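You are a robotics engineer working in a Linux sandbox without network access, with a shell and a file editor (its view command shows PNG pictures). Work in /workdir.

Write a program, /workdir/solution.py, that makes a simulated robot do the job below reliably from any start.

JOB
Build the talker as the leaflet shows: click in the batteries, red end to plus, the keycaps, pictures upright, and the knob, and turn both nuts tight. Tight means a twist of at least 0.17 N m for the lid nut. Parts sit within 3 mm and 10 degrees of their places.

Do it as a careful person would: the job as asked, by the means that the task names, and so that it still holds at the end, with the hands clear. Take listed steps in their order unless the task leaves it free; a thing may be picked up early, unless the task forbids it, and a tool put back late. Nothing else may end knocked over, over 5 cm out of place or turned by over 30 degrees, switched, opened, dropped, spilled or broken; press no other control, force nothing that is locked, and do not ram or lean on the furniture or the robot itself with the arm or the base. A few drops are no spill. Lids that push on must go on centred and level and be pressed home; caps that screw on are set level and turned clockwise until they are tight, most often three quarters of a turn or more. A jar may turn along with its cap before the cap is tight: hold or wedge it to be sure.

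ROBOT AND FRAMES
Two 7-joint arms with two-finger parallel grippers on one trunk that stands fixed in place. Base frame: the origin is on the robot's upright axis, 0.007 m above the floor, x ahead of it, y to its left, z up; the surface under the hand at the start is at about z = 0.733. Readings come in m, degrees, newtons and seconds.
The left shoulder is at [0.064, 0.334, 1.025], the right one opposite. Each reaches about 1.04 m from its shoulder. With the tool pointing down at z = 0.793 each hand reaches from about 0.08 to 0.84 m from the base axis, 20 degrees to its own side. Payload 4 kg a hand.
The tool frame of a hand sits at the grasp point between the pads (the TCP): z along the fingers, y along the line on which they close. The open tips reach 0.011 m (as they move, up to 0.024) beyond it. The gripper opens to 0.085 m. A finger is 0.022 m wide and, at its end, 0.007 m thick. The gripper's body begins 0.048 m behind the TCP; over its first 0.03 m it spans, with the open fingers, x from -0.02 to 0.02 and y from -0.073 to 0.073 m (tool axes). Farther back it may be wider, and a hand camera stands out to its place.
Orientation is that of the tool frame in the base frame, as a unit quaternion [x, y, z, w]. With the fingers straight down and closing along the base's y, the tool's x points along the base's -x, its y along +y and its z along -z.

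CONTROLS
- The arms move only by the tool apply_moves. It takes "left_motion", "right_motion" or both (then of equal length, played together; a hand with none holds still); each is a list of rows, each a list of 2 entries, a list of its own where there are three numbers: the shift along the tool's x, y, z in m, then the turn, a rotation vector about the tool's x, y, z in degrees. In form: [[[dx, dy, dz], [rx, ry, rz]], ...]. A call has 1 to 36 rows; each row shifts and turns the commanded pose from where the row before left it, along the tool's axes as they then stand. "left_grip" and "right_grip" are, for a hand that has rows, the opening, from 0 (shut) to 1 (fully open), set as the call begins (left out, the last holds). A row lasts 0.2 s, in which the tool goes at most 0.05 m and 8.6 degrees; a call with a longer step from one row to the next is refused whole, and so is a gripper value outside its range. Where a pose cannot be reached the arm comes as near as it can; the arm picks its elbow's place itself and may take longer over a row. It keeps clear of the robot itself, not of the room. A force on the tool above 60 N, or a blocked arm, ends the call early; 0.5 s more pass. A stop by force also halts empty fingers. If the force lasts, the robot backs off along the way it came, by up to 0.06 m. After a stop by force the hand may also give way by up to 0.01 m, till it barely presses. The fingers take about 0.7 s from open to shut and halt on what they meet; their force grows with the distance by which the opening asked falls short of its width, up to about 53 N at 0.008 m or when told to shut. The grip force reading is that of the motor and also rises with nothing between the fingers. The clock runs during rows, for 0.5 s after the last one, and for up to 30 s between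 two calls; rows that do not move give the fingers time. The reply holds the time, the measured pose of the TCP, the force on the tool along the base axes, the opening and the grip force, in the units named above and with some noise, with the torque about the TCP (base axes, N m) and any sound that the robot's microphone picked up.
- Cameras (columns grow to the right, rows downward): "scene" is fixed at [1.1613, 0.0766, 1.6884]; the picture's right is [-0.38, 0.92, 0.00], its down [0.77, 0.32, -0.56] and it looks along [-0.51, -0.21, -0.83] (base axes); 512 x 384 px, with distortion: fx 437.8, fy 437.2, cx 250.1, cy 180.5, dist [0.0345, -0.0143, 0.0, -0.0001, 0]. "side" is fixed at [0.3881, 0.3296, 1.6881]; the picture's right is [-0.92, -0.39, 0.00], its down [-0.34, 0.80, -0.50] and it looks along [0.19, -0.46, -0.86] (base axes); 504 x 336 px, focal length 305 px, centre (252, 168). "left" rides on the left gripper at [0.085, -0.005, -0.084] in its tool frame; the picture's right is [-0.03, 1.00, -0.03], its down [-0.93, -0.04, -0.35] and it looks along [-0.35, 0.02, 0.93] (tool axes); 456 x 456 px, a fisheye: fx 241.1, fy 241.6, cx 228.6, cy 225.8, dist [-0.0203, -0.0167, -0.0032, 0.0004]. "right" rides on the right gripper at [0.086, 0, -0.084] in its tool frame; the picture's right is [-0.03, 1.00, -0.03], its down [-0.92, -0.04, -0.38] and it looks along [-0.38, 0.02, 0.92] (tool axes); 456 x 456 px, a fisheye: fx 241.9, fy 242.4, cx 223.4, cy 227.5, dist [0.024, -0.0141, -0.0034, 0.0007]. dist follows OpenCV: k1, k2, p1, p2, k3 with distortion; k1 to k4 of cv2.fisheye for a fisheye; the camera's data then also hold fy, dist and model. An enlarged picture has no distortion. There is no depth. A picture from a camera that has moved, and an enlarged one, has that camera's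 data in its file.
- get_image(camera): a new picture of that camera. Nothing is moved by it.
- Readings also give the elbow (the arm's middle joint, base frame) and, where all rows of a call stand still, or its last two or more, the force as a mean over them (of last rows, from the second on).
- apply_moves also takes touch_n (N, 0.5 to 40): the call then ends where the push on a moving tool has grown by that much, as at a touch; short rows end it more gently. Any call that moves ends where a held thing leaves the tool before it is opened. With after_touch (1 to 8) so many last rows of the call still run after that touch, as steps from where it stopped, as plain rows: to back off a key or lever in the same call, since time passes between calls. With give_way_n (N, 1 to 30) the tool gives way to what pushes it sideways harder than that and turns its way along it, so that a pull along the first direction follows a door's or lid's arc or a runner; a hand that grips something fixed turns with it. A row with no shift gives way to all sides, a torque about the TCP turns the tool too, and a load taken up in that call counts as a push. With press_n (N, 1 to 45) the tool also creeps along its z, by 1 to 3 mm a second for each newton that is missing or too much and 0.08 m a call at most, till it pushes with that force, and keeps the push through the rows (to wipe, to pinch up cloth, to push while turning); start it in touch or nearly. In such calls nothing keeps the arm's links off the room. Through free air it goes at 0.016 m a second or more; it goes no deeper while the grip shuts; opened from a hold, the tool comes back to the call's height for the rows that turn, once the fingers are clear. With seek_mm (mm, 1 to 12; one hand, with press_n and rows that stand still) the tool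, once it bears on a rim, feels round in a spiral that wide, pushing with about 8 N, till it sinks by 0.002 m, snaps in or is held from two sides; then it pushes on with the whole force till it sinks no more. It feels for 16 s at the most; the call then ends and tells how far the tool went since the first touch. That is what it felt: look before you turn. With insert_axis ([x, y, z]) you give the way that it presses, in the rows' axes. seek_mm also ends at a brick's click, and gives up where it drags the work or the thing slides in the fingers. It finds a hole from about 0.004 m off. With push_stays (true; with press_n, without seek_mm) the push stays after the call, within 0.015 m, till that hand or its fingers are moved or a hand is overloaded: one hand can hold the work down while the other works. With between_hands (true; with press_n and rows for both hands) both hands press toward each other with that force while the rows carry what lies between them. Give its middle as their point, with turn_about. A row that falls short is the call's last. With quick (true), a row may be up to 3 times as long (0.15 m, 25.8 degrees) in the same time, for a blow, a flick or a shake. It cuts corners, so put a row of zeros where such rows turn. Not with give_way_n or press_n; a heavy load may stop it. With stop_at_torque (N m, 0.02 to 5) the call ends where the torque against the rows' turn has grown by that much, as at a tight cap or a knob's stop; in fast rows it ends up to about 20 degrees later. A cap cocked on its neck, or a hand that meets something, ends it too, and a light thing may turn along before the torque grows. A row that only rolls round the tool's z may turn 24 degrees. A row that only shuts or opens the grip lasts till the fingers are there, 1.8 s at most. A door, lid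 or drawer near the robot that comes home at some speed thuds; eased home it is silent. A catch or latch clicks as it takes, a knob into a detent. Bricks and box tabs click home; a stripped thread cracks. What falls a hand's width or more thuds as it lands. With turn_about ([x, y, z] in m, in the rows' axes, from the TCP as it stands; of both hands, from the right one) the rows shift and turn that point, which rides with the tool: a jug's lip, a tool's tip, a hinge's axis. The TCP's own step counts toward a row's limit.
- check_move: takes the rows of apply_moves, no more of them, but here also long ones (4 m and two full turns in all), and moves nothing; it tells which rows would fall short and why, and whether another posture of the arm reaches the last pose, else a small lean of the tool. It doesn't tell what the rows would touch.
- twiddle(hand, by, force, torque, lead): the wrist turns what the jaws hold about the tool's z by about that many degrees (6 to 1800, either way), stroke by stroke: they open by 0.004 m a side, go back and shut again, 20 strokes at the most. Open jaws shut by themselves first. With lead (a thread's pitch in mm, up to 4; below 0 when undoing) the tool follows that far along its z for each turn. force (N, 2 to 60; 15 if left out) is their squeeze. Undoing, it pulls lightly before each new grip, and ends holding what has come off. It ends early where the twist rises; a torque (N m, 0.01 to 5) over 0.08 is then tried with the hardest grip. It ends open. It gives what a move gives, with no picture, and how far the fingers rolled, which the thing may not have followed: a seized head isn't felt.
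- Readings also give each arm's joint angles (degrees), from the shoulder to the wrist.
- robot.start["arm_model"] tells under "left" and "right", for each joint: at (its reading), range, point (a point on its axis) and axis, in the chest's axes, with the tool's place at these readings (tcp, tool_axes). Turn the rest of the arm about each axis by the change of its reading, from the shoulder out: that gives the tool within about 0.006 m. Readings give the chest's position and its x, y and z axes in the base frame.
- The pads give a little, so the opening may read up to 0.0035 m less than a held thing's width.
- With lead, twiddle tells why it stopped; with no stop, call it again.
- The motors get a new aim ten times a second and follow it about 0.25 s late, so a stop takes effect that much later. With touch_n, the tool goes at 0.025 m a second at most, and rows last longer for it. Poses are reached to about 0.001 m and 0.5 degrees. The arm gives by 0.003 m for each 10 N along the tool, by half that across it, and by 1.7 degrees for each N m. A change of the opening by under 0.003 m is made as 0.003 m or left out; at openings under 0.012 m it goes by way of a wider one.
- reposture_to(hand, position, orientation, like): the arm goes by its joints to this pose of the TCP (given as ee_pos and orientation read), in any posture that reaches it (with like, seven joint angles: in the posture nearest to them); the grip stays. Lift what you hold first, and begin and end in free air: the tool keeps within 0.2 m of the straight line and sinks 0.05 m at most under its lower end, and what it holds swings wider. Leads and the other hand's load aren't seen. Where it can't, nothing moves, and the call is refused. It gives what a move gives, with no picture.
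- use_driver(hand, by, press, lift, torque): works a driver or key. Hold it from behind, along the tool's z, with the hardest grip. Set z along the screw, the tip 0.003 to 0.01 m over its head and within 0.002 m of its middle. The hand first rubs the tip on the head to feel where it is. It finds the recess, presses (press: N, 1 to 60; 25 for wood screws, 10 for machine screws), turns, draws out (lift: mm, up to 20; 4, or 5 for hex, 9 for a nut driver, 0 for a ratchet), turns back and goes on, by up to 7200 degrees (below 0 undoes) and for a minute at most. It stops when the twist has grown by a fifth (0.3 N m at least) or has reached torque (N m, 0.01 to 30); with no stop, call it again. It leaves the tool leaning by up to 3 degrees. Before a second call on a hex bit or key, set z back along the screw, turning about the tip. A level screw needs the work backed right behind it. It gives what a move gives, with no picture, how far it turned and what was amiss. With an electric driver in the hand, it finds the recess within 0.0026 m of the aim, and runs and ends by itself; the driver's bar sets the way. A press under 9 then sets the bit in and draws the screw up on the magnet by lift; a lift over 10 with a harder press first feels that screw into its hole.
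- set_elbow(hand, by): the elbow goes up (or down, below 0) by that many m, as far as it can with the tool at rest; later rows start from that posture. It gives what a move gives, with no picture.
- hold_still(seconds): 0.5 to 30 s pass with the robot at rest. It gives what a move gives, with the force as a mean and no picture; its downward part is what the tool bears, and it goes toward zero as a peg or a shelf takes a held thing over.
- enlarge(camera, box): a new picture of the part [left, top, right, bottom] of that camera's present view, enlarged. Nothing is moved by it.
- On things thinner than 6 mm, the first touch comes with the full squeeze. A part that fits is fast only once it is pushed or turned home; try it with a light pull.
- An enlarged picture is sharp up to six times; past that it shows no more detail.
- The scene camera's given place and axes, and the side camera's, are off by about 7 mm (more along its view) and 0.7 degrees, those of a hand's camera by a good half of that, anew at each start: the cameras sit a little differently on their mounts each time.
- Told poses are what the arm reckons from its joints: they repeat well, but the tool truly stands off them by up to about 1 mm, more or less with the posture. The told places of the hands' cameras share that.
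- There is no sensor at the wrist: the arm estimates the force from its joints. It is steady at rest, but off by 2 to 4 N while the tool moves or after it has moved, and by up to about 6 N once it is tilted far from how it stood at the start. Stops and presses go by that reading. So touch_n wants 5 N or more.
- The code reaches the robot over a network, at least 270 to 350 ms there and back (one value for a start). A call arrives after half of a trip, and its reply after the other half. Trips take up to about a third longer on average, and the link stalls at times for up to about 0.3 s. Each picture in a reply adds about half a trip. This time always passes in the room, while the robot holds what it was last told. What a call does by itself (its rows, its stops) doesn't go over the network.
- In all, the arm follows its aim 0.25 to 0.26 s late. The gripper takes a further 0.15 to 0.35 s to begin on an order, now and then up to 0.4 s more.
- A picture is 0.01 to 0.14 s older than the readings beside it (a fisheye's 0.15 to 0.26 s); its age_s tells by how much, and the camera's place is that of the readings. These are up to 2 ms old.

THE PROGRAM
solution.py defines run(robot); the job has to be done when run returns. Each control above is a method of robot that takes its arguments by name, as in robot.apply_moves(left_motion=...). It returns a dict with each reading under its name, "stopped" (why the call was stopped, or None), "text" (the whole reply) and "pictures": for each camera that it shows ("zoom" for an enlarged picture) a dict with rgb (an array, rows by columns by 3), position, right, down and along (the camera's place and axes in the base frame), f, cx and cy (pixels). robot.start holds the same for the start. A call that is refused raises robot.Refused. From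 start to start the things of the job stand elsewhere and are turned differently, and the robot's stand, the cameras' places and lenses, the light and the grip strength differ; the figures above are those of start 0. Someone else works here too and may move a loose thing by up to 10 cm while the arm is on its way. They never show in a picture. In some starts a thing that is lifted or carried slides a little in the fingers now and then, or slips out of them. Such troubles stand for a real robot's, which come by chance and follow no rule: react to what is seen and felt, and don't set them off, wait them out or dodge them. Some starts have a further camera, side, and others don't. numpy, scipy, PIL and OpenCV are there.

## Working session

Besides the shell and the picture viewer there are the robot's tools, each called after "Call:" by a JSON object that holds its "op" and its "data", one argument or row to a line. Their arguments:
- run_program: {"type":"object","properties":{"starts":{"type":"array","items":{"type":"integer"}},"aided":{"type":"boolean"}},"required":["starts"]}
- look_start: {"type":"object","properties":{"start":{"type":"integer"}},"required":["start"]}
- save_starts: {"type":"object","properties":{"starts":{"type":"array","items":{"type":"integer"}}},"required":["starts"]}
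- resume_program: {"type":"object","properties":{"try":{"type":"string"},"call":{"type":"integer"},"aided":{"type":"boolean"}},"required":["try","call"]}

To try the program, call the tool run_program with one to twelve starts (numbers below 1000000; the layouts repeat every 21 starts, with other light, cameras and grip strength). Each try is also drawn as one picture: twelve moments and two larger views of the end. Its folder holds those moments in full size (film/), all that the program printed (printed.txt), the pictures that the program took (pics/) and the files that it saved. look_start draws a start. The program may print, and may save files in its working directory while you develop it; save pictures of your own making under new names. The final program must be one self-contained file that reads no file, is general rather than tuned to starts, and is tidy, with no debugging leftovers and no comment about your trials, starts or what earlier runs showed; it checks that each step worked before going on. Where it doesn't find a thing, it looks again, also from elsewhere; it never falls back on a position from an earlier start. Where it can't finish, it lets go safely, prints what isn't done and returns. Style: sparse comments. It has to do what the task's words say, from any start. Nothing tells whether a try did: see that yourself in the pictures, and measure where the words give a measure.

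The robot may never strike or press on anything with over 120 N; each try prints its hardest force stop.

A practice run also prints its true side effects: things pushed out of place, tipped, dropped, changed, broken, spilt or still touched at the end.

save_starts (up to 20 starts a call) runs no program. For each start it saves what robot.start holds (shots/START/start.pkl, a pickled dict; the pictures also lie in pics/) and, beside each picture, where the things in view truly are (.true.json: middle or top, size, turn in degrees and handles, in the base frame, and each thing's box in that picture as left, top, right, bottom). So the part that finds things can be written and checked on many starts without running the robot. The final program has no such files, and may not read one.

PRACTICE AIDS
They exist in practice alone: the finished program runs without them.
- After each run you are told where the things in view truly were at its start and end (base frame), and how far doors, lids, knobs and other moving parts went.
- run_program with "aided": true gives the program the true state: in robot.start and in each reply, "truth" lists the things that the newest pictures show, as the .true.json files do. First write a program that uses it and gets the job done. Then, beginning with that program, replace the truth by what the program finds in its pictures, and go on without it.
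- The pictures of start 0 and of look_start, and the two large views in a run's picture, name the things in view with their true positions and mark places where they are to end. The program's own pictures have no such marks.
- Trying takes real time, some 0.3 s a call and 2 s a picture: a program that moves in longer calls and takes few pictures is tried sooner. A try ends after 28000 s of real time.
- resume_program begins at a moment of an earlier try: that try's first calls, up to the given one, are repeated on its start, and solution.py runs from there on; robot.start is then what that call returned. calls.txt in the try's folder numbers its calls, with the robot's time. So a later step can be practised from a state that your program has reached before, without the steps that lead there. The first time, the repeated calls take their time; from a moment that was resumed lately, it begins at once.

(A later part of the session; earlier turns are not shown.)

```bash
cd /workdir && cat src/40_arm.py src/50_parts.py
```

```text
# ---------------------------------------------------------------- the arms

UPPER_ARM, FOREARM, HAND = 420.8, 314.4, 309.5
OPEN = 85.0
STILL = [[0, 0, 0], [0, 0, 0]]


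def tool(place, spin, tilt=0.0):
    """Fingers down and camera toward spin, then the fingers tilted toward the camera's side."""
    return flat(*place, spin) @ FLIP @ turned(y=tilt)


def spin_and_lean(pose):
    lean = unit(np.cross(pose[:3, 2], UP)) * (180 - tilt_of(pose))
    spin = yaw_of(turned(*-lean) @ pose)
    return spin, moved(flat(yaw=-spin), lean)


def tip_depth(width):
    return np.sqrt(57.5 ** 2 - (width / 2 - 5.5) ** 2) - 33


def finger_boxes(width):
    half, tip = width / 2, tip_depth(width)
    boxes = [block(0, 0, 40, width + 62, -80, tip - 52)]
    for side in (-1, 1):
        boxes += [block(0, side * (half + 3.5), 22, 7, tip - 7, tip),
                  block(0, side * (half + 7), 22, 14, tip - 39, tip - 7),
                  block(0, side * (half + 16), 30, 32, tip - 52, tip - 37)]
    return boxes


def hand_boxes(width):
    return [*finger_boxes(width), block(0, 0, 76, 90, -135, -78), block(72, 0, 86, 70, -140, -62),
            block(-50, 0, 30, 60, -135, -85), block(32, 0, 166, 100, -330, -135)]


def wrist_of(poses):
    return poses[..., :3, 3] - HAND * poses[..., :3, 2]


def rows_of(poses):
    changes = np.array([six_of(inv(a) @ b) for a, b in zip(poses, poses[1:])])
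    return (changes.reshape(-1, 2, 3) / [[1000], [1]]).tolist()


def fisheye_spots(picture, camera, points):
    local = moved(inv(camera), points)
    off = np.hypot(local[..., 0], local[..., 1]) + 1e-9
    angle = np.arctan2(off, local[..., 2])
    bent = angle * np.polyval([*picture['dist'][::-1], 1], angle ** 2)
    return (local[..., :2] * (bent / off)[..., None] * (picture['f'], picture['fy'])
            + (picture['cx'], picture['cy']))


class Arm:
    def __init__(self, robot, side):
        self.robot, self.side = robot, side
        self.sign = 1 if side == 'right' else -1
        self.shoulder = 1000 * np.array(robot.start['chest position']) + (60, -330 * self.sign, 0)
        self.read(robot.start)
        self.aim = self.pose
        self.lens = robot.get_image(camera=side)['pictures'][side]
        self.mount = inv(self.pose) @ camera_pose(self.lens)
        self.mount_error = np.eye(4)
        self.parked = tool((340, -270 * self.sign, 960), 0)
        self.load = self.held = None
        self.clicked, self.snags = False, []

    def read(self, reply):
        def reading(name):
            return np.array(reply[f'{self.side}_{name}'])

        self.pose = frame(1000 * reading('ee_pos'), Rotation.from_quat(reading('orientation')).as_matrix())
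        self.width, self.joints = 1000 * float(reading('width')), reading('joint angles')
        self.squeeze = float(reading('finger_force'))
        return reply

    def heading(self, point):
        return bearing(point[:2] - self.shoulder[:2])

    def drawn_in(self, pose, distance):
        return flat(*distance * unit(self.shoulder[:2] - wrist_of(pose)[:2])) @ pose

    def posture(self, poses):
        """The joint angles in radians, as the right arm counts them, with the elbow straight up."""
        x, y, z = (wrist_of(poses) - self.shoulder).T
        cosine = (x * x + y * y + z * z - UPPER_ARM ** 2 - FOREARM ** 2) / (2 * UPPER_ARM * FOREARM)
        swing, elbow = np.arctan2(y, x), np.arccos(np.clip(cosine, -1, 1))
        lift = (np.arctan2(np.hypot(x, y), z)
                - np.arctan2(FOREARM * np.sin(elbow), UPPER_ARM + FOREARM * np.cos(elbow)))
        hand = Rotation.from_euler('zy', -np.array([swing, lift + elbow]).T).as_matrix() @ poses[..., :3, :3]
        return np.array([swing, lift, 0 * x, elbow, -np.arctan2(hand[..., 1, 2], hand[..., 0, 2]),
                         np.arccos(hand[..., 2, 2]), np.arctan2(hand[..., 2, 1], hand[..., 2, 0])])

    def strain(self, poses, airspace, other):
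        """How ill tool poses suit the arm: infinite out of reach; high where a joint leaves the airspace,
        near the other arm, where it was held up before, and where the wrist is about to flip over."""
        swing, lift, _, elbow, twist, bend, roll = self.posture(poses)
        wrist = wrist_of(poses)
        span = norm(wrist - self.shoulder, axis=-1)
        swing = swing - FOREARM * np.sin(elbow) * np.sin(roll / 3) / span
        joint = self.shoulder[:2] + (UPPER_ARM * np.sin(lift) * np.array([np.cos(swing), np.sin(swing)])).T
        outside = -np.minimum(airspace.depth(joint), airspace.depth(wrist))
        slack = np.degrees(np.arccos(poses[..., 2, 2].clip(-1)) - lift - elbow)
        twist, bend, roll = np.degrees(np.abs([twist, bend, roll]))
        gaps = norm(np.array([poses[:, :2, 3], wrist[:, :2]]) - other.parked[:2, 3], axis=2)
        excess = np.array([2 * (roll - 130), 3 * (span - 695), 5 * (outside - 30), 8 * (12 - slack),
                           3 * (240 - gaps[0]), 4 * (210 - gaps[1]),
                           *(2 * (70 - norm(wrist - snag, axis=1)) for snag in self.snags)])
        reached = (330 < span) & (span < 722) & (twist < 75) & (12 < bend) & (bend < 112) & (roll < 160)
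        return np.where(reached, roll / 8 + excess.clip(0).sum(0), np.inf)

    def joints_for(self, pose):
        return np.degrees(self.posture(pose)) * np.resize((self.sign, 1), 7)

    def is_twisted(self):
        """Tells whether the wrist has flipped over or the elbow has sunk to one side."""
        sunk = (self.joints[2] + self.joints[6] / 3) * np.sin(np.radians(self.joints[1]))
        return abs(self.joints[4] - self.joints_for(self.pose)[4]) > 90 or abs(sunk) > 30

    def reposture(self, pose):
        self.read(self.robot.reposture_to(
            hand=self.side, position=list(pose[:3, 3] / 1000), like=list(self.joints_for(pose)),
            orientation=list(Rotation.from_matrix(pose[:3, :3]).as_quat())))
        self.aim = self.pose

    def steps(self, start, end, speed):
        """Poses on the way: the wrist swings about the shoulder and rolls without passing its stop."""
        def values(pose):
            spin, lean = spin_and_lean(pose)
            way = (wrist_of(pose) - self.shoulder)[:2]
            return [bearing(way), norm(way), bearing(way) + wrap(spin - bearing(way)), pose[2, 3], *lean]

        def pose_of(heading, radius, spin, height, *lean):
            wrist = self.shoulder + radius * flat(yaw=heading)[:3, 0]
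            pose = flat(*wrist, spin) @ turned(*lean) @ FLIP @ flat(z=HAND)
            return raised(pose, height - pose[2, 3])

        way = abs(np.subtract(values(end), values(start)))
        for count in itertools.count(int(max(5 * norm(end[:3, 3] - start[:3, 3]) / speed, way[2] / 8.4)) + 2):
            poses = [pose_of(*step) for step in np.linspace(values(start), values(end), count)]
            if (norm(rows_of(poses), axis=2) < (0.049, 8.5)).all():
                return poses[1:]

    def play(self, rows, width=None, **options):
        options[f'{self.side}_motion'] = rows
        if width is not None:
            options[f'{self.side}_grip'] = float(np.clip(width / OPEN, 0, 1))
        reply = self.read(self.robot.apply_moves(**options))
        self.clicked |= any(word in str(reply.get('heard')) for word in ('snap', 'click'))
        lag = six_of(inv(self.aim) @ self.pose)
        lost = reply['stopped'] or 'press_n' in options or norm(lag[:3]) > 3 or norm(lag[3:]) > 2
        self.aim = self.pose if lost else self.aim @ nudge(0.25 * lag)
        if self.load:
            part = self.load.part
            part.pose = self.pose @ self.held
            if self.width < 5 or 'left the tool' in str(reply['stopped']):
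                raise Trouble(f'the {part.name} slipped out of the fingers')
        return reply

    def move(self, *targets, speed=240, rest=1, **options):
        poses = [self.aim]
        for target in targets:
            poses += self.steps(poses[-1], target, speed)
        poses += [poses[-1]] * rest
        for first in range(0, len(poses) - 1, 36):
            part = poses[first:first + 37]
            self.aim = part[-1]
            reply = self.play(rows_of(part), **options)
            if reply['stopped']:
                break
        return reply

    def go(self, *targets, **options):
        """A move through free air, which has to arrive."""
        stopped = self.move(*targets, **options)['stopped']
        if stopped or norm(self.pose[:3, 3] - targets[-1][:3, 3]) > 15:
            self.snags.append(wrist_of(targets[-1]))
            raise Trouble(f'the {self.side} hand did not arrive: {stopped}')

    def lower(self, *targets):
        """Goes down gently; tells how far above the last target the hand came to rest."""
        self.move(*targets, touch_n=8, rest=0)
        return self.pose[2, 3] - targets[-1][2, 3]

    def press(self, force):
        """The arm yields outward as it pushes down, so the push is aimed a little inward."""
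        way = -60 * UP - 15 * flat(yaw=self.heading(self.pose[:3, 3]))[:3, 0]
        self.move(frame(way) @ self.aim, touch_n=force, rest=0)

    def bear_down(self, **options):
        self.play([STILL] * 6, press_n=10, insert_axis=list(-self.pose[2, :3]), **options)

    def grip(self, width):
        return self.play([STILL], width)

    def twiddle(self, angle):
        """One stroke on a nut, which ends with open fingers; tells whether it was stopped."""
        reply = self.read(self.robot.twiddle(hand=self.side, by=angle, lead=1.0, torque=0.06))
        self.aim = self.pose
        return bool(reply['stopped'])

    def rise(self, height=45):
        self.move(raised(self.aim, height), speed=120)

    def let_go(self, gap):
        self.load = None
        self.grip(self.width + 2 * gap)
        self.rise()

    def screens(self):
        return [(self.pose, finger_boxes(self.width))]

    def look(self, point, radius):
        """An enlarged picture of a ball in space."""
        camera = self.pose @ self.mount @ self.mount_error
        ray = unit(point - camera[:3, 3])
        side = unit(np.cross(ray, camera[:3, 1]))
        rim = point + radius * np.array([side, -side, np.cross(ray, side), np.cross(side, ray)])
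        spots = fisheye_spots(self.lens, camera, rim)
        size = self.lens['rgb'].shape[0]
        half = int(np.clip(np.ptp(spots, axis=0).max() / 2, size / 12, size / 3))
        left, top = np.clip(spots.mean(0), half + 20, size - half - 20).astype(int) - half
        picture = self.enlarge((left, top, left + 2 * half, top + 2 * half))
        return View(picture, self.mount_error, self.screens())

    def find(self, part, guess, slack, depth=0):
        view = self.look(part.shape.middle(guess), part.shape.radius + 16)
        if self.load and self.load.part is not part:
            view.screens.append((self.pose @ self.held, grown(self.load.part.shape.solids, 1)))
        share, pose = view.locate(part.shape, guess, 10, 10, slack)
        if depth:
            share, pose = max([(share, pose), *view.sweep(part.shape, pose, depth, slack)],
                              key=lambda fit: fit[0] - norm((fit[1] - guess)[:3, 3] * (0.04, 0.04, 0.02)))
        if share < CONFIRMED:
            raise Trouble(f'the {part.name} is not where it was expected')
        return pose

    def find_load(self):
        self.held = inv(self.pose) @ self.find(self.load.part, self.pose @ self.held, LOOSE, depth=8)

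    def enlarge(self, box):
        box = np.clip(box, 0, self.lens['rgb'].shape[0]).astype(int).tolist()
        return self.robot.enlarge(camera=self.side, box=box)['pictures']['zoom']

    def scan(self):
        """One wide, sharp picture, pasted together from enlarged ones at one exposure."""
        tile, focal, centre = 380, 760.0, np.array([760.0, 400 - 960 * self.mount[0, 2]])
        whole = self.robot.get_image(camera=self.side)['pictures'][self.side]
        rgb = np.zeros((3 * tile, 4 * tile, 3), np.uint8)
        for top, left in itertools.product(range(0, 3 * tile, tile), range(0, 4 * tile, tile)):
            rows, columns = np.mgrid[top:top + tile, left:left + tile]
            slopes = (np.dstack([columns, rows]) + 0.5 - centre) / focal
            spots = fisheye_spots(whole, np.eye(4), np.dstack([slopes, np.ones_like(rows)]))
            part = self.enlarge([*spots.min((0, 1)) - 2, *spots.max((0, 1)) + 3])
            sharp = sampled(part['rgb'], slopes * part['f'] + (part['cx'], part['cy']) - 0.5)
            gain = np.median((sampled(whole['rgb'], spots - 0.5) + 1) / (sharp + 1), (0, 1))
            rgb[rows, columns] = np.clip(sharp * gain, 0, 255)
        return View(dict(whole, rgb=rgb, f=focal, cx=centre[0], cy=centre[1]),
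                    self.mount_error, self.screens())

    def viewpoint(self, point, distance, spin, tilt):
        """The tool pose whose camera looks at the point from that distance."""
        pose = tool((0, 0, 0), spin, tilt)
        return frame(point - moved(pose @ self.mount, (0, 0, distance))) @ pose
# ---------------------------------------------------------------- the parts and how to hold them

TILTS = (0, 8, -8, 15, -15, 22, -22, 29, -29, 36, 43, 50)
SEAT_GAP, PICK_GAP = 2.5, 6.0
STROKE = 50  # the fingers can turn a nut this far without meeting a keycap
BOARD_SEAT, LID_SEAT = flat(0, BOARD_Y, 11.7), flat(z=12.4)

Grasp = namedtuple('Grasp', 'pose width spin tilt')


def grasps(tip, width, spins, spots=((0, 0),)):
    """Tool poses in the part's frame, with the fingers' lowest corners at the height tip."""
    found = []
    for spot, spin, tilt in itertools.product(spots, spins, TILTS):
        heel = 11 * np.sin(np.radians(tilt))
        pose = flat(*spot, tip, spin) @ tool((heel, 0, abs(heel)), 0, tilt) @ flat(z=-tip_depth(width))
        found.append(Grasp(pose, width, spin, tilt))
    return found


def tipping(shape, tip, width):
    """A toppled shape with the grasps from which the hand can tilt far enough to tip it back."""
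    if shape.angle == 180:
        return shape, [grasp for grasp in grasps(tip, width, range(0, 360, 30 if shape.round else 90))
                       if grasp.tilt in (min(TILTS), max(TILTS))]
    return shape, [grasp for grasp in grasps(tip, width, (0, 180))
                   if (grasp.tilt > 20 if grasp.spin else grasp.tilt <= 0)]


def toppled_forms(shape):
    """The other ways in which a part can come to lie after a fall."""
    if shape is NUT:
        holes = [circle(0, 0, 6.6, z, 20) for z in (0, 12)]
        return [tipping(Toppled(90, 6, holes, barrels=[(23.2, 0.2, 11.8)]), 3, 24)]
    if shape is KNOB:
        body = dict(edges=[circle(0, 0, 7, 0, 24)], barrels=[(25.1, 0.2, 16.5)])
        return [tipping(Toppled(180, 8, **body, period=0), 3, 25.5), tipping(Toppled(90, 8, **body), 3, 25.5)]
    if shape is SPEAKER:
        body = dict(edges=[circle(0, 0, 33.85, 21, 48)], barrels=[(21.8, 0.3, 8.5), (38, 14, 20.5)])
        return [tipping(Toppled(180, 17, **body, period=0), 12.5, 22), tipping(Toppled(59, 17, **body), 8, 38)]
    if shape in KEYCAPS.values():
        body = dict(edges=[*CAP_EDGES[:2], oblong(0, 0, 41, 41, 0, 2, corner=2.5), oblong(0, 0, 7.8, 7.8, 0, 1)],
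                    boxes=CAP_SOLIDS)
        return [tipping(Toppled(180, 5, **body, period=90), 3, 41), tipping(Toppled(101, 5, **body), 9, 41)]
    return []


class Part:
    """Its seat is a pose in the case; higher than entry above that it touches nothing."""

    def __init__(self, name, shape, grasps=(), seat=None, entry=0, steepest=0, clicks=False):
        self.name, self.shape = name, shape
        self.forms = dict([(shape, grasps), *toppled_forms(shape)])
        self.seat, self.entry, self.steepest, self.clicks = seat, entry, steepest, clicks
        self.pose = self.seatable = None
        self.wound = 0

    @property
    def grasps(self):
        return self.forms[self.shape]

    @property
    def toppled(self):
        return isinstance(self.shape, Toppled)

    @property
    def tops(self):
        return moved(self.pose, self.shape.tops)

    def goes_in_with(self, grasp, tops):
        return (abs(grasp.tilt) <= self.steepest and (self.shape is not NUT or grasp.spin % 180 == 0)
                and overlap(self.seat @ grasp.pose, hand_boxes(grasp.width + 2 * SEAT_GAP), tops) < 0)


def names(parts):
    return ', '.join(part.name for part in parts)


def empty_case():
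    return Part('case', CASE, grasps(7.5, 3.7, (0, 180), list(itertools.product((-50, 0, 50), (-88, 88))))
                + grasps(7.5, 3.7, (90, 270), list(itertools.product((-106, 106), (-55, 22)))))


def parts_in_order():
    sides, around = range(0, 360, 90), range(0, 360, 30)
    cell = grasps(-4.6, 14.1, (0, 180)) + grasps(-5.4, 49.7, (90, 270))
    handle = grasps(28.5, 14, (0, 180), [(0, 28)]) + grasps(24, 76, (90, 270), [(0, 28)])
    parts = [
        *(Part('battery', CELL, cell, flat(*slot, 17.45), entry=14, steepest=15, clicks=True) for slot in SLOTS),
        Part('speaker', SPEAKER, grasps(10, 38, around), flat(*RING, 5.9), entry=10, steepest=36),
        Part('board', BOARD, grasps(4, 15.6, sides, SWITCHES[1::3]), BOARD_SEAT, entry=11, steepest=29),
        *(Part(f'{name} keycap', KEYCAPS[name], grasps(3.5, 36, sides), BOARD_SEAT @ flat(*switch, 12.3),
               entry=9, steepest=15, clicks=True) for name, switch in zip(KEYS, SWITCHES)),
        Part('lid', LID, handle, LID_SEAT, entry=24, steepest=43),
        *(Part('nut', NUT, grasps(3, 24, around), flat(*stud, 34, STROKE / 2), entry=10) for stud in STUDS),
        Part('knob', KNOB, grasps(4.5, 25.5, around), flat(*SHAFT, 33), entry=13, steepest=22, clicks=True)]
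    tops = CASE.tops
    for part in parts:
        part.seatable = np.array([part.goes_in_with(grasp, tops) for grasp in part.grasps])
        tops = np.vstack([tops, moved(part.seat, part.shape.tops)])
    return parts
```

```bash
cd /workdir && cat src/60_bench.py src/70_plan.py
```

```text
# ---------------------------------------------------------------- what lies where

STATIONS = [((510, -300, 1170), (510, 210, 1170)), ((460, -470, 1120), (440, 60, 1120)),
            ((620, -170, 1090), (620, 260, 1090))]


def arch(values):
    """The lowest profile that rises once and falls once, a step ahead of the values."""
    values = ndimage.maximum_filter1d(np.maximum(values, 0.0), 3)
    return np.minimum(np.maximum.accumulate(values), np.maximum.accumulate(values[::-1])[::-1])


class Bench:
    """Keeps track of the things on the table and moves the hands clear of them."""

    def __init__(self, robot):
        self.arms = [Arm(robot, 'right'), Arm(robot, 'left')]
        self.case, self.loose, self.fitted = empty_case(), parts_in_order(), []
        self.height = 740.0
        self.clutter = np.zeros((0, 3))
        self.ground = self.airspace = self.first_yaw = None

    def obstacles(self, *but):
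        return np.vstack([self.clutter] + [part.tops for part in (self.case, *self.loose)
                                           if part.pose is not None and part not in but])

    def travel(self, arm, target, width=None, margin=None):
        for other in self.arms:
            if other is not arm and apart(other.pose, other.parked) > 20:
                self.park(other)
        if arm.is_twisted() and not arm.load:
            self.park(arm)
        arm.go(*self.route(arm, target, width or 0, margin or (12 if arm.load else 30)), width=width)

    def park(self, arm):
        arm.move(*self.route(arm, arm.parked, 0, 40), rest=0)
        if arm.is_twisted() or abs(arm.joints[2]) > 30:
            arm.reposture(arm.parked)

    def route(self, arm, target, width, margin):
        """A way over low things, drawn toward the shoulder where it meets tall ones."""
        tops = self.obstacles(arm.load and arm.load.part)
        bodies = [(np.eye(4), grown(hand_boxes(max(arm.width, width)), 5))]
        if arm.load:
            bodies.append((arm.held, grown(arm.load.part.shape.solids, (8, 8, 0))))

        def lift(pose):
            return max(overlap(pose @ offset, boxes, tops) for offset, boxes in bodies) + margin

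        def pull(pose):
            return next((by for by in range(0, 200, 20) if lift(arm.drawn_in(pose, by)) < 80), 0)

        steps = [arm.pose, *arm.steps(arm.pose, target, 170)]
        pulls = arch([pull(pose) for pose in steps])
        if pulls.any():
            steps = [arm.pose, *map(arm.drawn_in, steps, pulls), target]
        return [*map(raised, steps, arch([min(lift(pose), 80) for pose in steps])), target]

    def calibrate(self):
        """Looks at the case from several sides to learn how the cameras sit and how high the table is."""
        for arm, station in zip(self.arms, STATIONS[0]):
            arm.reposture(tool(station, 0, 22))
        views = [arm.look(np.array([700, 0.5 * arm.pose[1, 3], self.height]), 400) for arm in self.arms]
        for stations in STATIONS:
            share, self.case.pose = best_of(fit for view in views
                                            for fit in view.sweep(CASE, view.hunt(CASE, self.height)[1], 24))
            if share > CONFIRMED:
                break
            views = self.scans(stations)
        else:
            raise Trouble('the case is not to be seen')
        self.height = np.mean([self.calibrate_arm(arm) for arm in self.arms[::-1]])

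    def calibrate_arm(self, arm):
        for _ in range(3):
            sightings = []
            for turn, tilt, distance in ((0, 15, 380), (60, 42, 300), (75, 8, 280), (-70, 8, 280)):
                middle = self.case.pose[:3, 3]
                pose = arm.viewpoint(middle, distance, arm.heading(middle) + arm.sign * turn, tilt)
                while norm(wrist_of(pose) - arm.shoulder) > 690:
                    pose = arm.drawn_in(pose, 10)
                self.travel(arm, pose, OPEN)
                view = arm.look(middle, 165)
                _, pose = view.locate(CASE, self.case.pose, 105, 12)
                share, pose = best_of(view.sweep(CASE, pose, 4 if sightings else 24))
                if share > CONFIRMED:
                    sightings.append((view, pose))
                    self.case.pose = levelled(pose, pose[2, 3])
            if len(sightings) == 4:
                mount_error, pose, discord = fit_mount(sightings, CASE)
                if discord < 2:
                    arm.mount_error, self.case.pose = mount_error, pose
                    return pose[2, 3]
        raise Trouble(f'the {arm.side} camera gives no steady view of the case')

    def scans(self, stations):
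        views = []
        for arm, station in zip(self.arms, stations):
            self.travel(arm, tool(station, 0, 22), 0)
            views.append(arm.scan())
        return views

    def take_stock(self):
        views = self.scans(STATIONS[0])
        missing = self.survey([self.case, *self.loose], views)
        if missing:
            raise Trouble(f'not to be seen: {names(missing)}')
        outline = np.vstack([moved(part.pose, part.shape.footprint) for part in (self.case, *self.loose)])
        self.ground, self.first_yaw = Area(outline), yaw_of(self.case.pose)
        self.airspace = Area(np.vstack([outline, *(arm.shoulder for arm in self.arms)]))
        self.map_clutter(views)

    def survey(self, missing, views=None):
        """Looks all over the table for these parts; gives those that are not to be seen."""
        for stations in STATIONS:
            if missing:
                missing, views = self.identify(missing, views or self.scans(stations)), None
        return missing

    def on_table(self, part, pose):
        return levelled(pose, self.height + part.shape.rest)

    def is_perched(self, part):
        return part.pose[2, 3] > self.height + part.shape.rest + 2.5

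    def identify(self, wanted, views):
        """Finds parts, first where they lay, then anywhere; gives those that are still missing."""
        def screen(part):
            for view in views:
                view.screens.append((part.pose, grown([part.shape.bounds], 4)))

        def spotted(part, find):
            fits = []
            for view in views:
                share, pose = find(view)
                if share > FOUND:
                    fits.append((share - apart(pose, view.pose) / 1500, pose))
                    if fits[-1][0] > 0.6:
                        break
            if fits:
                part.pose = self.on_table(part, best_of(fits)[1])
                screen(part)
            return bool(fits)

        for part in (self.case, *self.loose):
            if part not in wanted:
                screen(part)
        wanted = [part for part in sorted(wanted, key=lambda part: not part.shape.big) if part.pose is None
                  or not spotted(part, lambda view: view.locate(part.shape, self.on_table(part, part.pose), 8, 8))]
        return [part for part in wanted
                if not spotted(part, lambda view: view.hunt(part.shape, self.height + part.shape.rest))]

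    def map_clutter(self, views):
        """Takes sharp edges that belong to no part for other things, and long ones at the back for tall."""
        x, y = np.mgrid[340:1100:2, -850:850:2]
        places = np.dstack([x, y, np.full(x.shape, self.height)])
        edges, blank = np.zeros((2, *x.shape), bool)
        for view in views:
            patch, clear = view.flatten(places, view.image)
            sharp = norm(cv2.GaussianBlur(patch, (0, 0), 0.7) - cv2.GaussianBlur(patch, (0, 0), 1.6), axis=2) > 5
            edges |= clear & sharp
            blank |= ndimage.binary_erosion(clear & ~sharp, iterations=2)
        for part in (self.case, *self.loose):
            outline = Area(moved(part.pose, part.shape.footprint), 26 if part.shape.big else 10)
            edges[edges] = outline.depth(places[edges]) < 0
        labels, _ = ndimage.label(ndimage.binary_dilation(edges, iterations=2))
        lengths = np.array([0] + [2 * norm(labels[box].shape) for box in ndimage.find_objects(labels)])
        length = lengths[labels] * edges
        behind = np.maximum.accumulate((length > 320) & ~blank & (x > 780)).cumsum(0)
        heights = ndimage.maximum_filter(np.where(behind, 25 + 4.5 * behind, 12 * (length > 45)), 3)
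        tops = (places + heights[..., None] * UP)[::3, ::3][heights[::3, ::3] > 0]
        self.clutter = tops[self.ground.depth(tops) > -150]

    def sight(self, arm, part):
        """Takes a close look at a part on the table."""
        pose = arm.find(part, part.pose, LYING)
        yaw = yaw_of(part.pose if part.shape.round else pose)
        part.pose = flat(*pose[:2, 3], self.height + part.shape.rest, yaw)
# ---------------------------------------------------------------- choosing hands, grasps and places
# Holds are tables of costs, with a row for each arm and a column for each grasp of a part.

EASY, DETOUR, AWKWARD = 90, 150, 200


def kept(part, holds):
    """The cheapest of the holds that each hold can turn into without letting go."""
    if not part.shape.round:
        return holds
    by_spin = holds.reshape(*holds.shape[:-1], -1, len(TILTS))
    return np.tile(by_spin.min(-2), by_spin.shape[-2])


def least(holds):
    return holds.min((-2, -1))


class Planner(Bench):
    def strains(self, hands):
        return np.stack([arm.strain(hands.reshape(-1, 4, 4), self.airspace, other).reshape(hands.shape[:-2])
                         for arm, other in itertools.permutations(self.arms)], -2)

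    def efforts(self, part, poses):
        hands = raised(poses[..., None, :, :] @ np.array([grasp.pose for grasp in part.grasps]), 35)
        return self.strains(hands) + [abs(grasp.tilt) + 40 * (grasp.width > 45) for grasp in part.grasps]

    def tour(self, point, distance):
        """Points a camera at a point from one side after another; gives the arm each time."""
        hands = np.array([self.arms[0].viewpoint(point, distance, spin, tilt)
                          for spin in range(0, 360, 20) for tilt in (0, 10, 22, 34, 44)])
        ways, tops = (hands @ self.arms[0].mount)[:, :3, 2], self.obstacles()
        costs = self.strains(hands) + [10 * max(overlap(hand, hand_boxes(OPEN), tops) + 30, 0) for hand in hands]
        for _ in range(4):
            side, index = np.unravel_index(costs.argmin(), costs.shape)
            if costs[side, index] < AWKWARD:
                self.travel(self.arms[side], hands[index], OPEN)
                yield self.arms[side]
                costs[:, ways @ ways[index] > np.cos(np.radians(20))] = np.inf
                costs[side] -= 20

    def holds(self, part, pose, *ignored, allowed=True):
        costs = np.where(allowed, self.efforts(part, pose), np.inf)
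        tops = self.obstacles(part, *ignored)
        tops = tops[norm(tops[:, :2] - pose[:2, 3], axis=1) < part.shape.radius + 180]
        for index in np.flatnonzero(costs.min(0) < np.inf):
            grasp = part.grasps[index]
            boxes = hand_boxes(grasp.width + 2 * PICK_GAP) + finger_boxes(grasp.width)
            depth = overlap(pose @ grasp.pose, grown(boxes, (2, 2, 0)), tops)
            if part is self.case:
                depth = max(depth, overlap(grasp.pose, hand_boxes(grasp.width + 2 * PICK_GAP), part.shape.tops))
            if depth > 0:
                costs[:, index] += AWKWARD + 10 * depth
        return costs

    def seat_holds(self, part, case_pose):
        return self.holds(part, case_pose @ part.seat, self.case, allowed=part.seatable)

    def choose(self, part, starts, ends):
        """The arm that is to move the part, and its grasps at the start and at the end."""
        side, first = np.unravel_index((starts + kept(part, ends)).argmin(), starts.shape)
        arm, grasp = self.arms[side], part.grasps[first]
        last = (kept(part, self.only(arm, part, grasp)) + ends)[side].argmin()
        return arm, grasp, part.grasps[last]

    def only(self, arm, part, grasp):
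        return np.where(np.outer([other is arm for other in self.arms],
                                 [other is grasp for other in part.grasps]), 0, np.inf)

    def free_places(self, part, lane):
        shape = part.shape
        crowd = KDTree(self.obstacles(part)[:, :2])
        cover = lattice(*shape.bounds * (1, 1, 0), 20) * (0.8 if shape.round else 1)
        spots = lattice((380, -800, 0), (900, 800, 0), 20)
        spots = spots[self.ground.depth(spots) > shape.size[1] / 2 - 40]
        for turn in [0] if shape.round else range(0, 360, 30):
            pose = flat(0, 0, self.height + shape.rest, yaw_of(self.case.pose) + turn)
            points = spots[:, None] + moved(pose, cover)
            room = crowd.query(points[..., :2], distance_upper_bound=40)[0].min(1)
            if lane:
                room = np.minimum(room, 8 - lane.depth(points).max(1))
            free = (room > (15 if shape.big else 26)) & (self.ground.depth(points).min(1) > -40)
            yield from (frame(spot) @ pose for spot in spots[free])

    def stopover(self, part, picks, case_pose, lane=None):
        """Where to set a part down so that it is then easy to take to its seat, and the holds there."""
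        picks, seats = kept(part, picks), kept(part, self.seat_holds(part, case_pose))

        def cost(holds, places):
            way = sum(norm(places[..., :2, 3] - end[:2, 3], axis=-1) for end in (part.pose, case_pose))
            onward = np.minimum(least(holds + seats), 2 * (AWKWARD + least(holds)))
            return least(picks + holds) + onward + way / 10

        places = np.array(list(self.free_places(part, lane)))
        hopes = [hope for first in range(0, len(places), 400) for batch in [places[first:first + 400]]
                 for hope in cost(self.efforts(part, batch), batch)]
        best, lowest = None, np.inf
        for index in np.argsort(hopes)[:80]:
            if hopes[index] + 20 < lowest:
                holds = self.holds(part, places[index])
                if cost(holds, places[index]) < lowest:
                    best, lowest = (places[index], holds), cost(holds, places[index])
        if best is None:
            raise Trouble(f'there is no room to set the {part.name} down')
        return best

    def clearing(self, arm, part, tilt):
        """A tool pose with that tilt over a bare spot, away from the table's edges."""
        spots = np.unique([place[:3, 3] for place in self.free_places(part, None)], axis=0).reshape(-1, 3)
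        hands = np.array([tool(spot + 65 * UP, arm.heading(spot) + turn, tilt)
                          for spot in spots for turn in range(-120, 121, 40)]).reshape(-1, 4, 4)
        costs = (self.strains(hands)[self.arms.index(arm)] - self.ground.depth(hands[:, :3, 3]).clip(max=100)
                 + norm(hands[:, :2, 3] - part.pose[:2, 3], axis=1) / 10)
        tops = self.obstacles(part)
        for hand in hands[np.argsort(costs)[:np.count_nonzero(costs < AWKWARD)]]:
            if overlap(hand, hand_boxes(OPEN), tops) < -45:
                return hand
        raise Trouble(f'there is no room to tip the {part.name} over')

    def lanes(self):
        """Places that the case can slide to, each with its lane and the parts that lie in that."""
        start = self.case.pose
        for x, y, turn in itertools.product(range(-220, 61, 20), range(-210, 211, 30), range(-24, 25, 12)):
            place = flat(start[0, 3] + x, start[1, 3] + y, self.height, self.first_yaw + turn)
            if self.ground.depth(moved(place, CASE.footprint)).min() > -40:
                lane = Area(np.vstack([moved(start, 0.98 * CASE.footprint), moved(place, 1.1 * CASE.footprint)]))
                if (lane.depth(self.clutter) < 0).all():
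                    yield place, lane, [part for part in self.loose if lane.depth(part.tops).max() > 0]

    def best_lane(self, part):
        """The slide that brings the part's seat within reach and leaves the least work for later."""
        lanes = list(self.lanes())
        places = np.array([place for place, _, _ in lanes]).reshape(-1, 4, 4)
        costs = np.array([norm(six_of(inv(self.case.pose) @ place) * (1, 1, 0, 0, 0, 4)) / 150
                          + sum(5 if other.shape.big else 1.5 for other in blockers)
                          for place, _, blockers in lanes])
        for other in self.loose:
            picks = self.holds(other, other.pose)
            seats = np.where(other.seatable, self.efforts(other, places @ other.seat), np.inf)
            indirect = least(kept(other, picks) + seats) >= least(picks) + least(seats) + DETOUR
            costs += np.where(least(seats) < EASY, indirect + least(seats) / 400, np.inf if other is part else 1.7)
        grips = self.holds(self.case, self.case.pose)
        for index in np.argsort(costs)[:np.count_nonzero(costs < np.inf)]:
            place, _, blockers = lanes[index]
            if least(grips + self.holds(self.case, place, *blockers)) < least(grips) + DETOUR:
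                return lanes[index]
        raise Trouble(f'the place of the {part.name} cannot be brought within reach')
```

```bash
cd /workdir && cat src/80_job.py
```

```text
# ---------------------------------------------------------------- the job

HOVER = 45
CLICK_FORCE = 38
TIGHT = 0.4  # N m; well above the twist asked for, as the reading is rough
FREE_THREAD = 1400  # a nut runs about this far before it meets the lid
NUT_OPENING = 32

Load = namedtuple('Load', 'part grasp')


class Builder(Planner):
    def __init__(self, robot):
        super().__init__(robot)
        self.troubles = Trouble, robot.Refused
        self.handled = None

    def take(self, arm, part, grasp):
        self.handled = part
        self.travel(arm, raised(part.pose @ grasp.pose, HOVER), grasp.width + 2 * PICK_GAP)
        fallen = part.toppled or self.is_perched(part)
        if not fallen:
            self.sight(arm, part)
        hand = part.pose @ grasp.pose
        if arm.lower(raised(hand, HOVER - 8), hand) > (6 if fallen else 3):
            raise Trouble(f'the fingers met something above the {part.name}')
        arm.grip(0)
        if not max(grasp.width - 4, 1) < arm.width < grasp.width + (8 if fallen else 3):
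            raise Trouble(f'the fingers missed the {part.name}')
        arm.held = inv(arm.pose) @ part.pose

    def lift(self, arm, part, grasp):
        self.take(arm, part, grasp)
        arm.load, part.wound = Load(part, grasp), 0
        arm.go(raised(arm.pose, 20), rest=0)

    def aim(self, arm, goal):
        """The tool pose that brings the held part to the goal."""
        shape, pose = arm.load.part.shape, arm.pose @ arm.held
        if shape.round:
            goal = flat(*goal[:3, 3], yaw_of(pose))
        if tilt_of(pose) < (1 if shape.big else 5):
            pose = levelled(pose, pose[2, 3])
        return goal @ inv(pose) @ arm.pose

    def set_down(self, arm, place, grasp, margin=None):
        part, leeway = arm.load.part, 14
        self.travel(arm, raised(place @ grasp.pose, 25), margin=margin)
        with contextlib.suppress(Trouble):
            arm.find_load()
            leeway = 7
        hand = self.aim(arm, place)
        if arm.lower(raised(hand, 18), raised(hand, -0.5)) > leeway:
            self.clutter = np.vstack([self.clutter, moved(place, part.shape.tops)])
            raise Trouble(f'something lies where the {part.name} was to be set down')
        part.pose = place
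        arm.let_go(PICK_GAP)

    def shift(self, part, case_pose, lane=None, margin=None):
        picks = self.holds(part, part.pose)
        place, holds = self.stopover(part, picks, case_pose, lane)
        arm, first, last = self.choose(part, picks, holds)
        self.lift(arm, part, first)
        self.set_down(arm, place, last, margin)

    def slide_case(self, part):
        case = self.case
        place, lane, blockers = self.best_lane(part)
        for other in blockers:
            self.shift(other, place, lane)
        arm, grasp, _ = self.choose(case, self.holds(case, case.pose), self.holds(case, place))
        self.take(arm, case, grasp)
        arm.move(place @ inv(arm.held), speed=50, touch_n=15)
        case.pose = self.on_table(case, arm.pose @ arm.held)
        arm.let_go(PICK_GAP)
        self.sight(arm, case)

    def seat_of(self, part):
        return self.case.pose @ part.seat

    def seat(self, arm, grasp):
        part = arm.load.part
        for _ in range(3):
            self.travel(arm, raised(self.seat_of(part) @ grasp.pose, part.entry + 22))
            arm.find_load()
            if part.shape is not LID:
                self.sight(arm, self.case)
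            hand = self.aim(arm, self.seat_of(part))
            arm.clicked = False
            arm.lower(raised(hand, part.entry + 18), raised(hand, -2))
            for options in ({}, {'seek_mm': 3}):
                if part.shape is not CELL and arm.pose[2, 3] > hand[2, 3] + 3.3 and not arm.clicked:
                    arm.bear_down(**options)
            if arm.clicked or arm.pose[2, 3] < hand[2, 3] + (8 if part.shape is CELL else 4):
                return
            arm.rise(25)
        raise Trouble(f'the {part.name} does not go into its place')

    def click_in(self, arm, part):
        """Presses the held part home; where the fingers slide on it, pushes on its middle instead."""
        axes, arm.load = arm.pose[:3, :3], None
        if not arm.clicked:
            arm.press(CLICK_FORCE)
        arm.let_go(SEAT_GAP)
        heel = np.clip(120 * axes[2, 0], -10, 10)
        for x, y in ((0, 0), (3, 0), (-3, 0), (0, 2), (0, -2)):
            if not arm.clicked:
                self.sight(arm, self.case)
                top = moved(self.seat_of(part), (0, 0, part.shape.bounds[1, 2]))
                hand = frame(top, axes) @ flat(heel + x, y, -tip_depth(0))
                arm.grip(0)
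                arm.lower(raised(hand, 15), hand)
                arm.press(CLICK_FORCE + 2)
                arm.rise()
        if not arm.clicked:
            raise Trouble(f'the {part.name} does not click')
        self.count_in(part, part.seat)

    def straddle(self, arm, part, grasp):
        """Brings the open fingers down round a nut that sits on its stud."""
        self.travel(arm, raised(self.seat_of(part) @ grasp.pose, 35), NUT_OPENING, margin=12)
        self.sight(arm, self.case)
        hand = self.seat_of(part) @ grasp.pose
        if arm.lower(raised(hand, 25), raised(hand, -1.5)) > 5:
            raise Trouble('the fingers met something above the nut')

    def follow_case(self, arm, part):
        """Finds the case after a stroke on a nut; tells whether it has turned along."""
        before = self.case.pose
        for angle in range(0, STROKE + 1, 10):
            with contextlib.suppress(Trouble):
                pose = arm.find(self.case, before @ part.seat @ flat(yaw=-angle) @ inv(part.seat), LYING)
                if abs(six_of(inv(before) @ pose)).max() > 2:
                    self.case.pose = self.on_table(self.case, pose)
                return yaw_of(inv(pose) @ before) > 4
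        raise Trouble('the case has moved')

    def tighten(self, arm, part, grasp):
        """Runs the nut down; for the last bit a push holds the talker still on the table."""
        arm.load, firm = None, 0
        for _ in range(60):
            stroke = 10 if firm or part.wound >= FREE_THREAD else STROKE
            stopped = arm.twiddle(stroke)
            part.wound += stroke
            firm = firm + 1 if self.follow_case(arm, part) or stopped else 0
            arm.go(raised(self.seat_of(part) @ grasp.pose, -1.5), width=NUT_OPENING, rest=0)
            if firm:
                arm.grip(0)
                if arm.width < 18:
                    break
                arm.play([STILL] * 3 + [[[0, 0, 0], [0, 0, 2]]] * 11,
                         press_n=min(0.45 * arm.squeeze, 18), stop_at_torque=TIGHT)
                arm.let_go(4)
                if self.follow_case(arm, part) or firm == 2:
                    return
                self.straddle(arm, part, grasp)
        raise Trouble('a nut does not get tight')

    def inspect(self, arm, part):
        """Looks whether the part sits right, if need be from several sides."""
        whole = Part('talker', self.case.shape.joined(part.shape, part.seat))
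        arm.grip(OPEN)
        for eye in itertools.chain([arm], self.tour(self.seat_of(part)[:3, 3], 240)):
            with contextlib.suppress(Trouble):
                case = eye.find(whole, self.case.pose, LYING)
                pose = inv(case) @ eye.find(part, case @ part.seat, *((LOOSE, 8) if part.shape.big else (SEATED,)))
                off = six_of(inv(part.seat) @ pose)
                if (max(norm(off[:3]), case[2, 3] - self.height) < (2.8 if part.shape.big else 2.2)
                        and norm(off[3:5 if part.shape.round else 6]) < 1.5):
                    self.case.pose = self.on_table(self.case, case)
                    self.count_in(part, levelled(pose, part.seat[2, 3]) if part.shape.big else part.seat)
                    return
        raise Trouble(f'the {part.name} does not sit right')

    def count_in(self, part, pose):
        """From here on the part is a piece of the case."""
        self.loose.remove(part)
        self.fitted.append(part)
        grips = self.case.grasps
        if part.shape is LID:
            grips = [grasp._replace(pose=pose @ grasp.pose) for grasp in part.grasps]
        self.case.shape = self.case.shape.joined(part.shape, pose)
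        self.case.forms = {self.case.shape: grips}
        if part.shape is BOARD:
            for other in self.loose[:len(KEYS)]:
                other.seat = pose @ inv(BOARD_SEAT) @ other.seat

    def is_on_stud(self, part):
        return part.shape is NUT and apart(part.pose, self.seat_of(part)) < 3.5

    def advance(self, part):
        """Does the next thing that it takes to get the part into its place."""
        picks, seats = self.holds(part, part.pose), self.seat_holds(part, self.case.pose)
        arm, first, last = self.choose(part, picks, seats)
        if self.is_on_stud(part):
            self.straddle(arm, part, last)
            self.fasten(arm, part, last)
        elif least(seats) > DETOUR:
            self.slide_case(part)
        elif least(picks + kept(part, seats)) >= least(picks) + least(seats) + DETOUR:
            self.shift(part, self.case.pose)
        else:
            if part.shape is LID:  # once in the hand, it hides the case
                self.travel(arm, raised(self.seat_of(part) @ last.pose, HOVER), OPEN)
                self.sight(arm, self.case)
            self.lift(arm, part, first)
            self.seat(arm, last)
            self.fasten(arm, part, last)

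    def fasten(self, arm, part, grasp):
        if part.clicks:
            self.click_in(arm, part)
            return
        if part.shape is NUT:
            self.tighten(arm, part, grasp)
        else:
            arm.let_go(SEAT_GAP)
        self.inspect(arm, part)

    def share_out(self):
        """Of two like parts, gives each seat the one that is easier to bring there."""
        twins = self.loose[:2]
        if len(twins) == 2 and twins[0].shape is twins[1].shape and not self.is_perched(twins[0]):
            picks = [self.holds(part, part.pose) for part in twins]
            seats = [kept(part, self.seat_holds(part, self.case.pose)) for part in twins]
            costs = least(np.array(picks)[:, None] + seats).clip(0, 2 * AWKWARD)
            if costs[::-1].trace() < costs.trace():
                twins[0].pose, twins[1].pose = twins[1].pose, twins[0].pose

    def fit_next(self):
        part = self.loose[0]
        for _ in range(5):
            self.share_out()
            self.advance(part)
            if part in self.fitted:
                return
        raise Trouble(f'there is no way to bring the {part.name} to its place')

    def clear_hands(self):
        for arm in self.arms:
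            load, arm.load = arm.load, None
            if load:
                arm.grip(0)
            if load and arm.width > 5:
                arm.load = load
                arm.rise(25)
                picks = self.only(arm, *load)
                place, holds = self.stopover(load.part, picks, self.case.pose)
                self.set_down(arm, place, self.choose(load.part, picks, holds)[2], margin=30)
            elif arm.pose[2, 3] < self.height + 130:
                arm.let_go(SEAT_GAP)

    def examine(self, part):
        """Looks for a part near its last place until two views agree on where and how it lies."""
        guess, big = self.on_table(part, part.pose), part.shape.big
        others = [other.shape.middle(other.pose if other in self.loose else self.seat_of(other))
                  for other in self.loose + self.fitted if other is not part and not (big or other.shape.big)]
        sightings = {shape: [] for shape in part.forms}
        for arm in self.tour(guess[:3, 3] + 25 * UP, 340 if big else 260):
            view, agreed = arm.look(guess[:3, 3] + 25 * UP, part.shape.radius + 90), []
            for shape, earlier in sightings.items():
                share, pose = view.rummage(shape, guess, np.reshape(others, (-1, 3)))
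                if share < CONFIRMED:
                    continue
                for eye, fit in earlier:
                    middle, miss = meeting([eye, view.eye], [shape.middle(fit[1]), shape.middle(pose)])
                    best_share, best = best_of([fit, (share, pose)])
                    if miss < 1.5 and best_share > FOUND:
                        best = best if big else levelled(best, 0)
                        agreed.append((share + fit[0], shape, frame(middle - shape.middle(best)) @ best))
                earlier.append((view.eye, (share, pose)))
            if agreed:
                _, part.shape, part.pose = best_of(agreed)
                if not self.is_perched(part):
                    part.pose = self.on_table(part, part.pose)
                return True
        return False

    def tip(self, part):
        """Takes a toppled part with the hand tilted one way and sets it down tilted the other way."""
        picks = self.holds(part, part.pose)
        arm, grasp, _ = self.choose(part, picks, picks)
        hand = self.clearing(arm, part, max(TILTS) if grasp.tilt <= 0 else min(TILTS))
        self.lift(arm, part, grasp)
        self.travel(arm, hand)
        clearance = moved(hand @ arm.held, part.shape.edges[:, :3])[:, 2].min() - self.height
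        arm.lower(raised(hand, -clearance - 1))
        arm.let_go(12)

    def stand_up(self, part):
        self.handled = part
        for _ in range(6):
            if not self.examine(part):
                break
            if not part.toppled:
                return
            self.tip(part)
        raise Trouble(f'the {part.name} has toppled over')

    def recover(self):
        """Empties the hands, finds everything anew, and stands what has fallen on the bare table."""
        self.clear_hands()
        part = self.handled
        found = part in self.loose and self.examine(part)
        missing = self.survey([other for other in (self.case, *self.loose) if not (found and other is part)])
        for other in self.loose:
            if other.toppled and other not in missing:
                self.stand_up(other)
        if found and self.is_perched(part) and not self.is_on_stud(part):
            self.shift(part, self.case.pose, margin=30)
        if part in missing or self.loose[0] in missing:
            raise Trouble(f'not to be seen: {names(missing)}')

    def persist(self, step, remedy=None):
        for attempt in range(10):
            try:
                if attempt and remedy:
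                    remedy()
                step()
                return
            except self.troubles as trouble:
                print(f'Trying again: {trouble}')
        raise Trouble('ten tries did not do it')

    def build(self):
        self.persist(self.calibrate)
        self.persist(self.take_stock)
        while self.loose:
            self.persist(self.fit_next, self.recover)


def run(robot):
    builder = Builder(robot)
    try:
        builder.build()
        print('The talker is built.')
    except Trouble as trouble:
        print(f'Giving up: {trouble}. Not fitted: {names(builder.loose)}.')
        with contextlib.suppress(*builder.troubles):
            builder.clear_hands()
    for arm in builder.arms:
        with contextlib.suppress(*builder.troubles):
            builder.park(arm)
```

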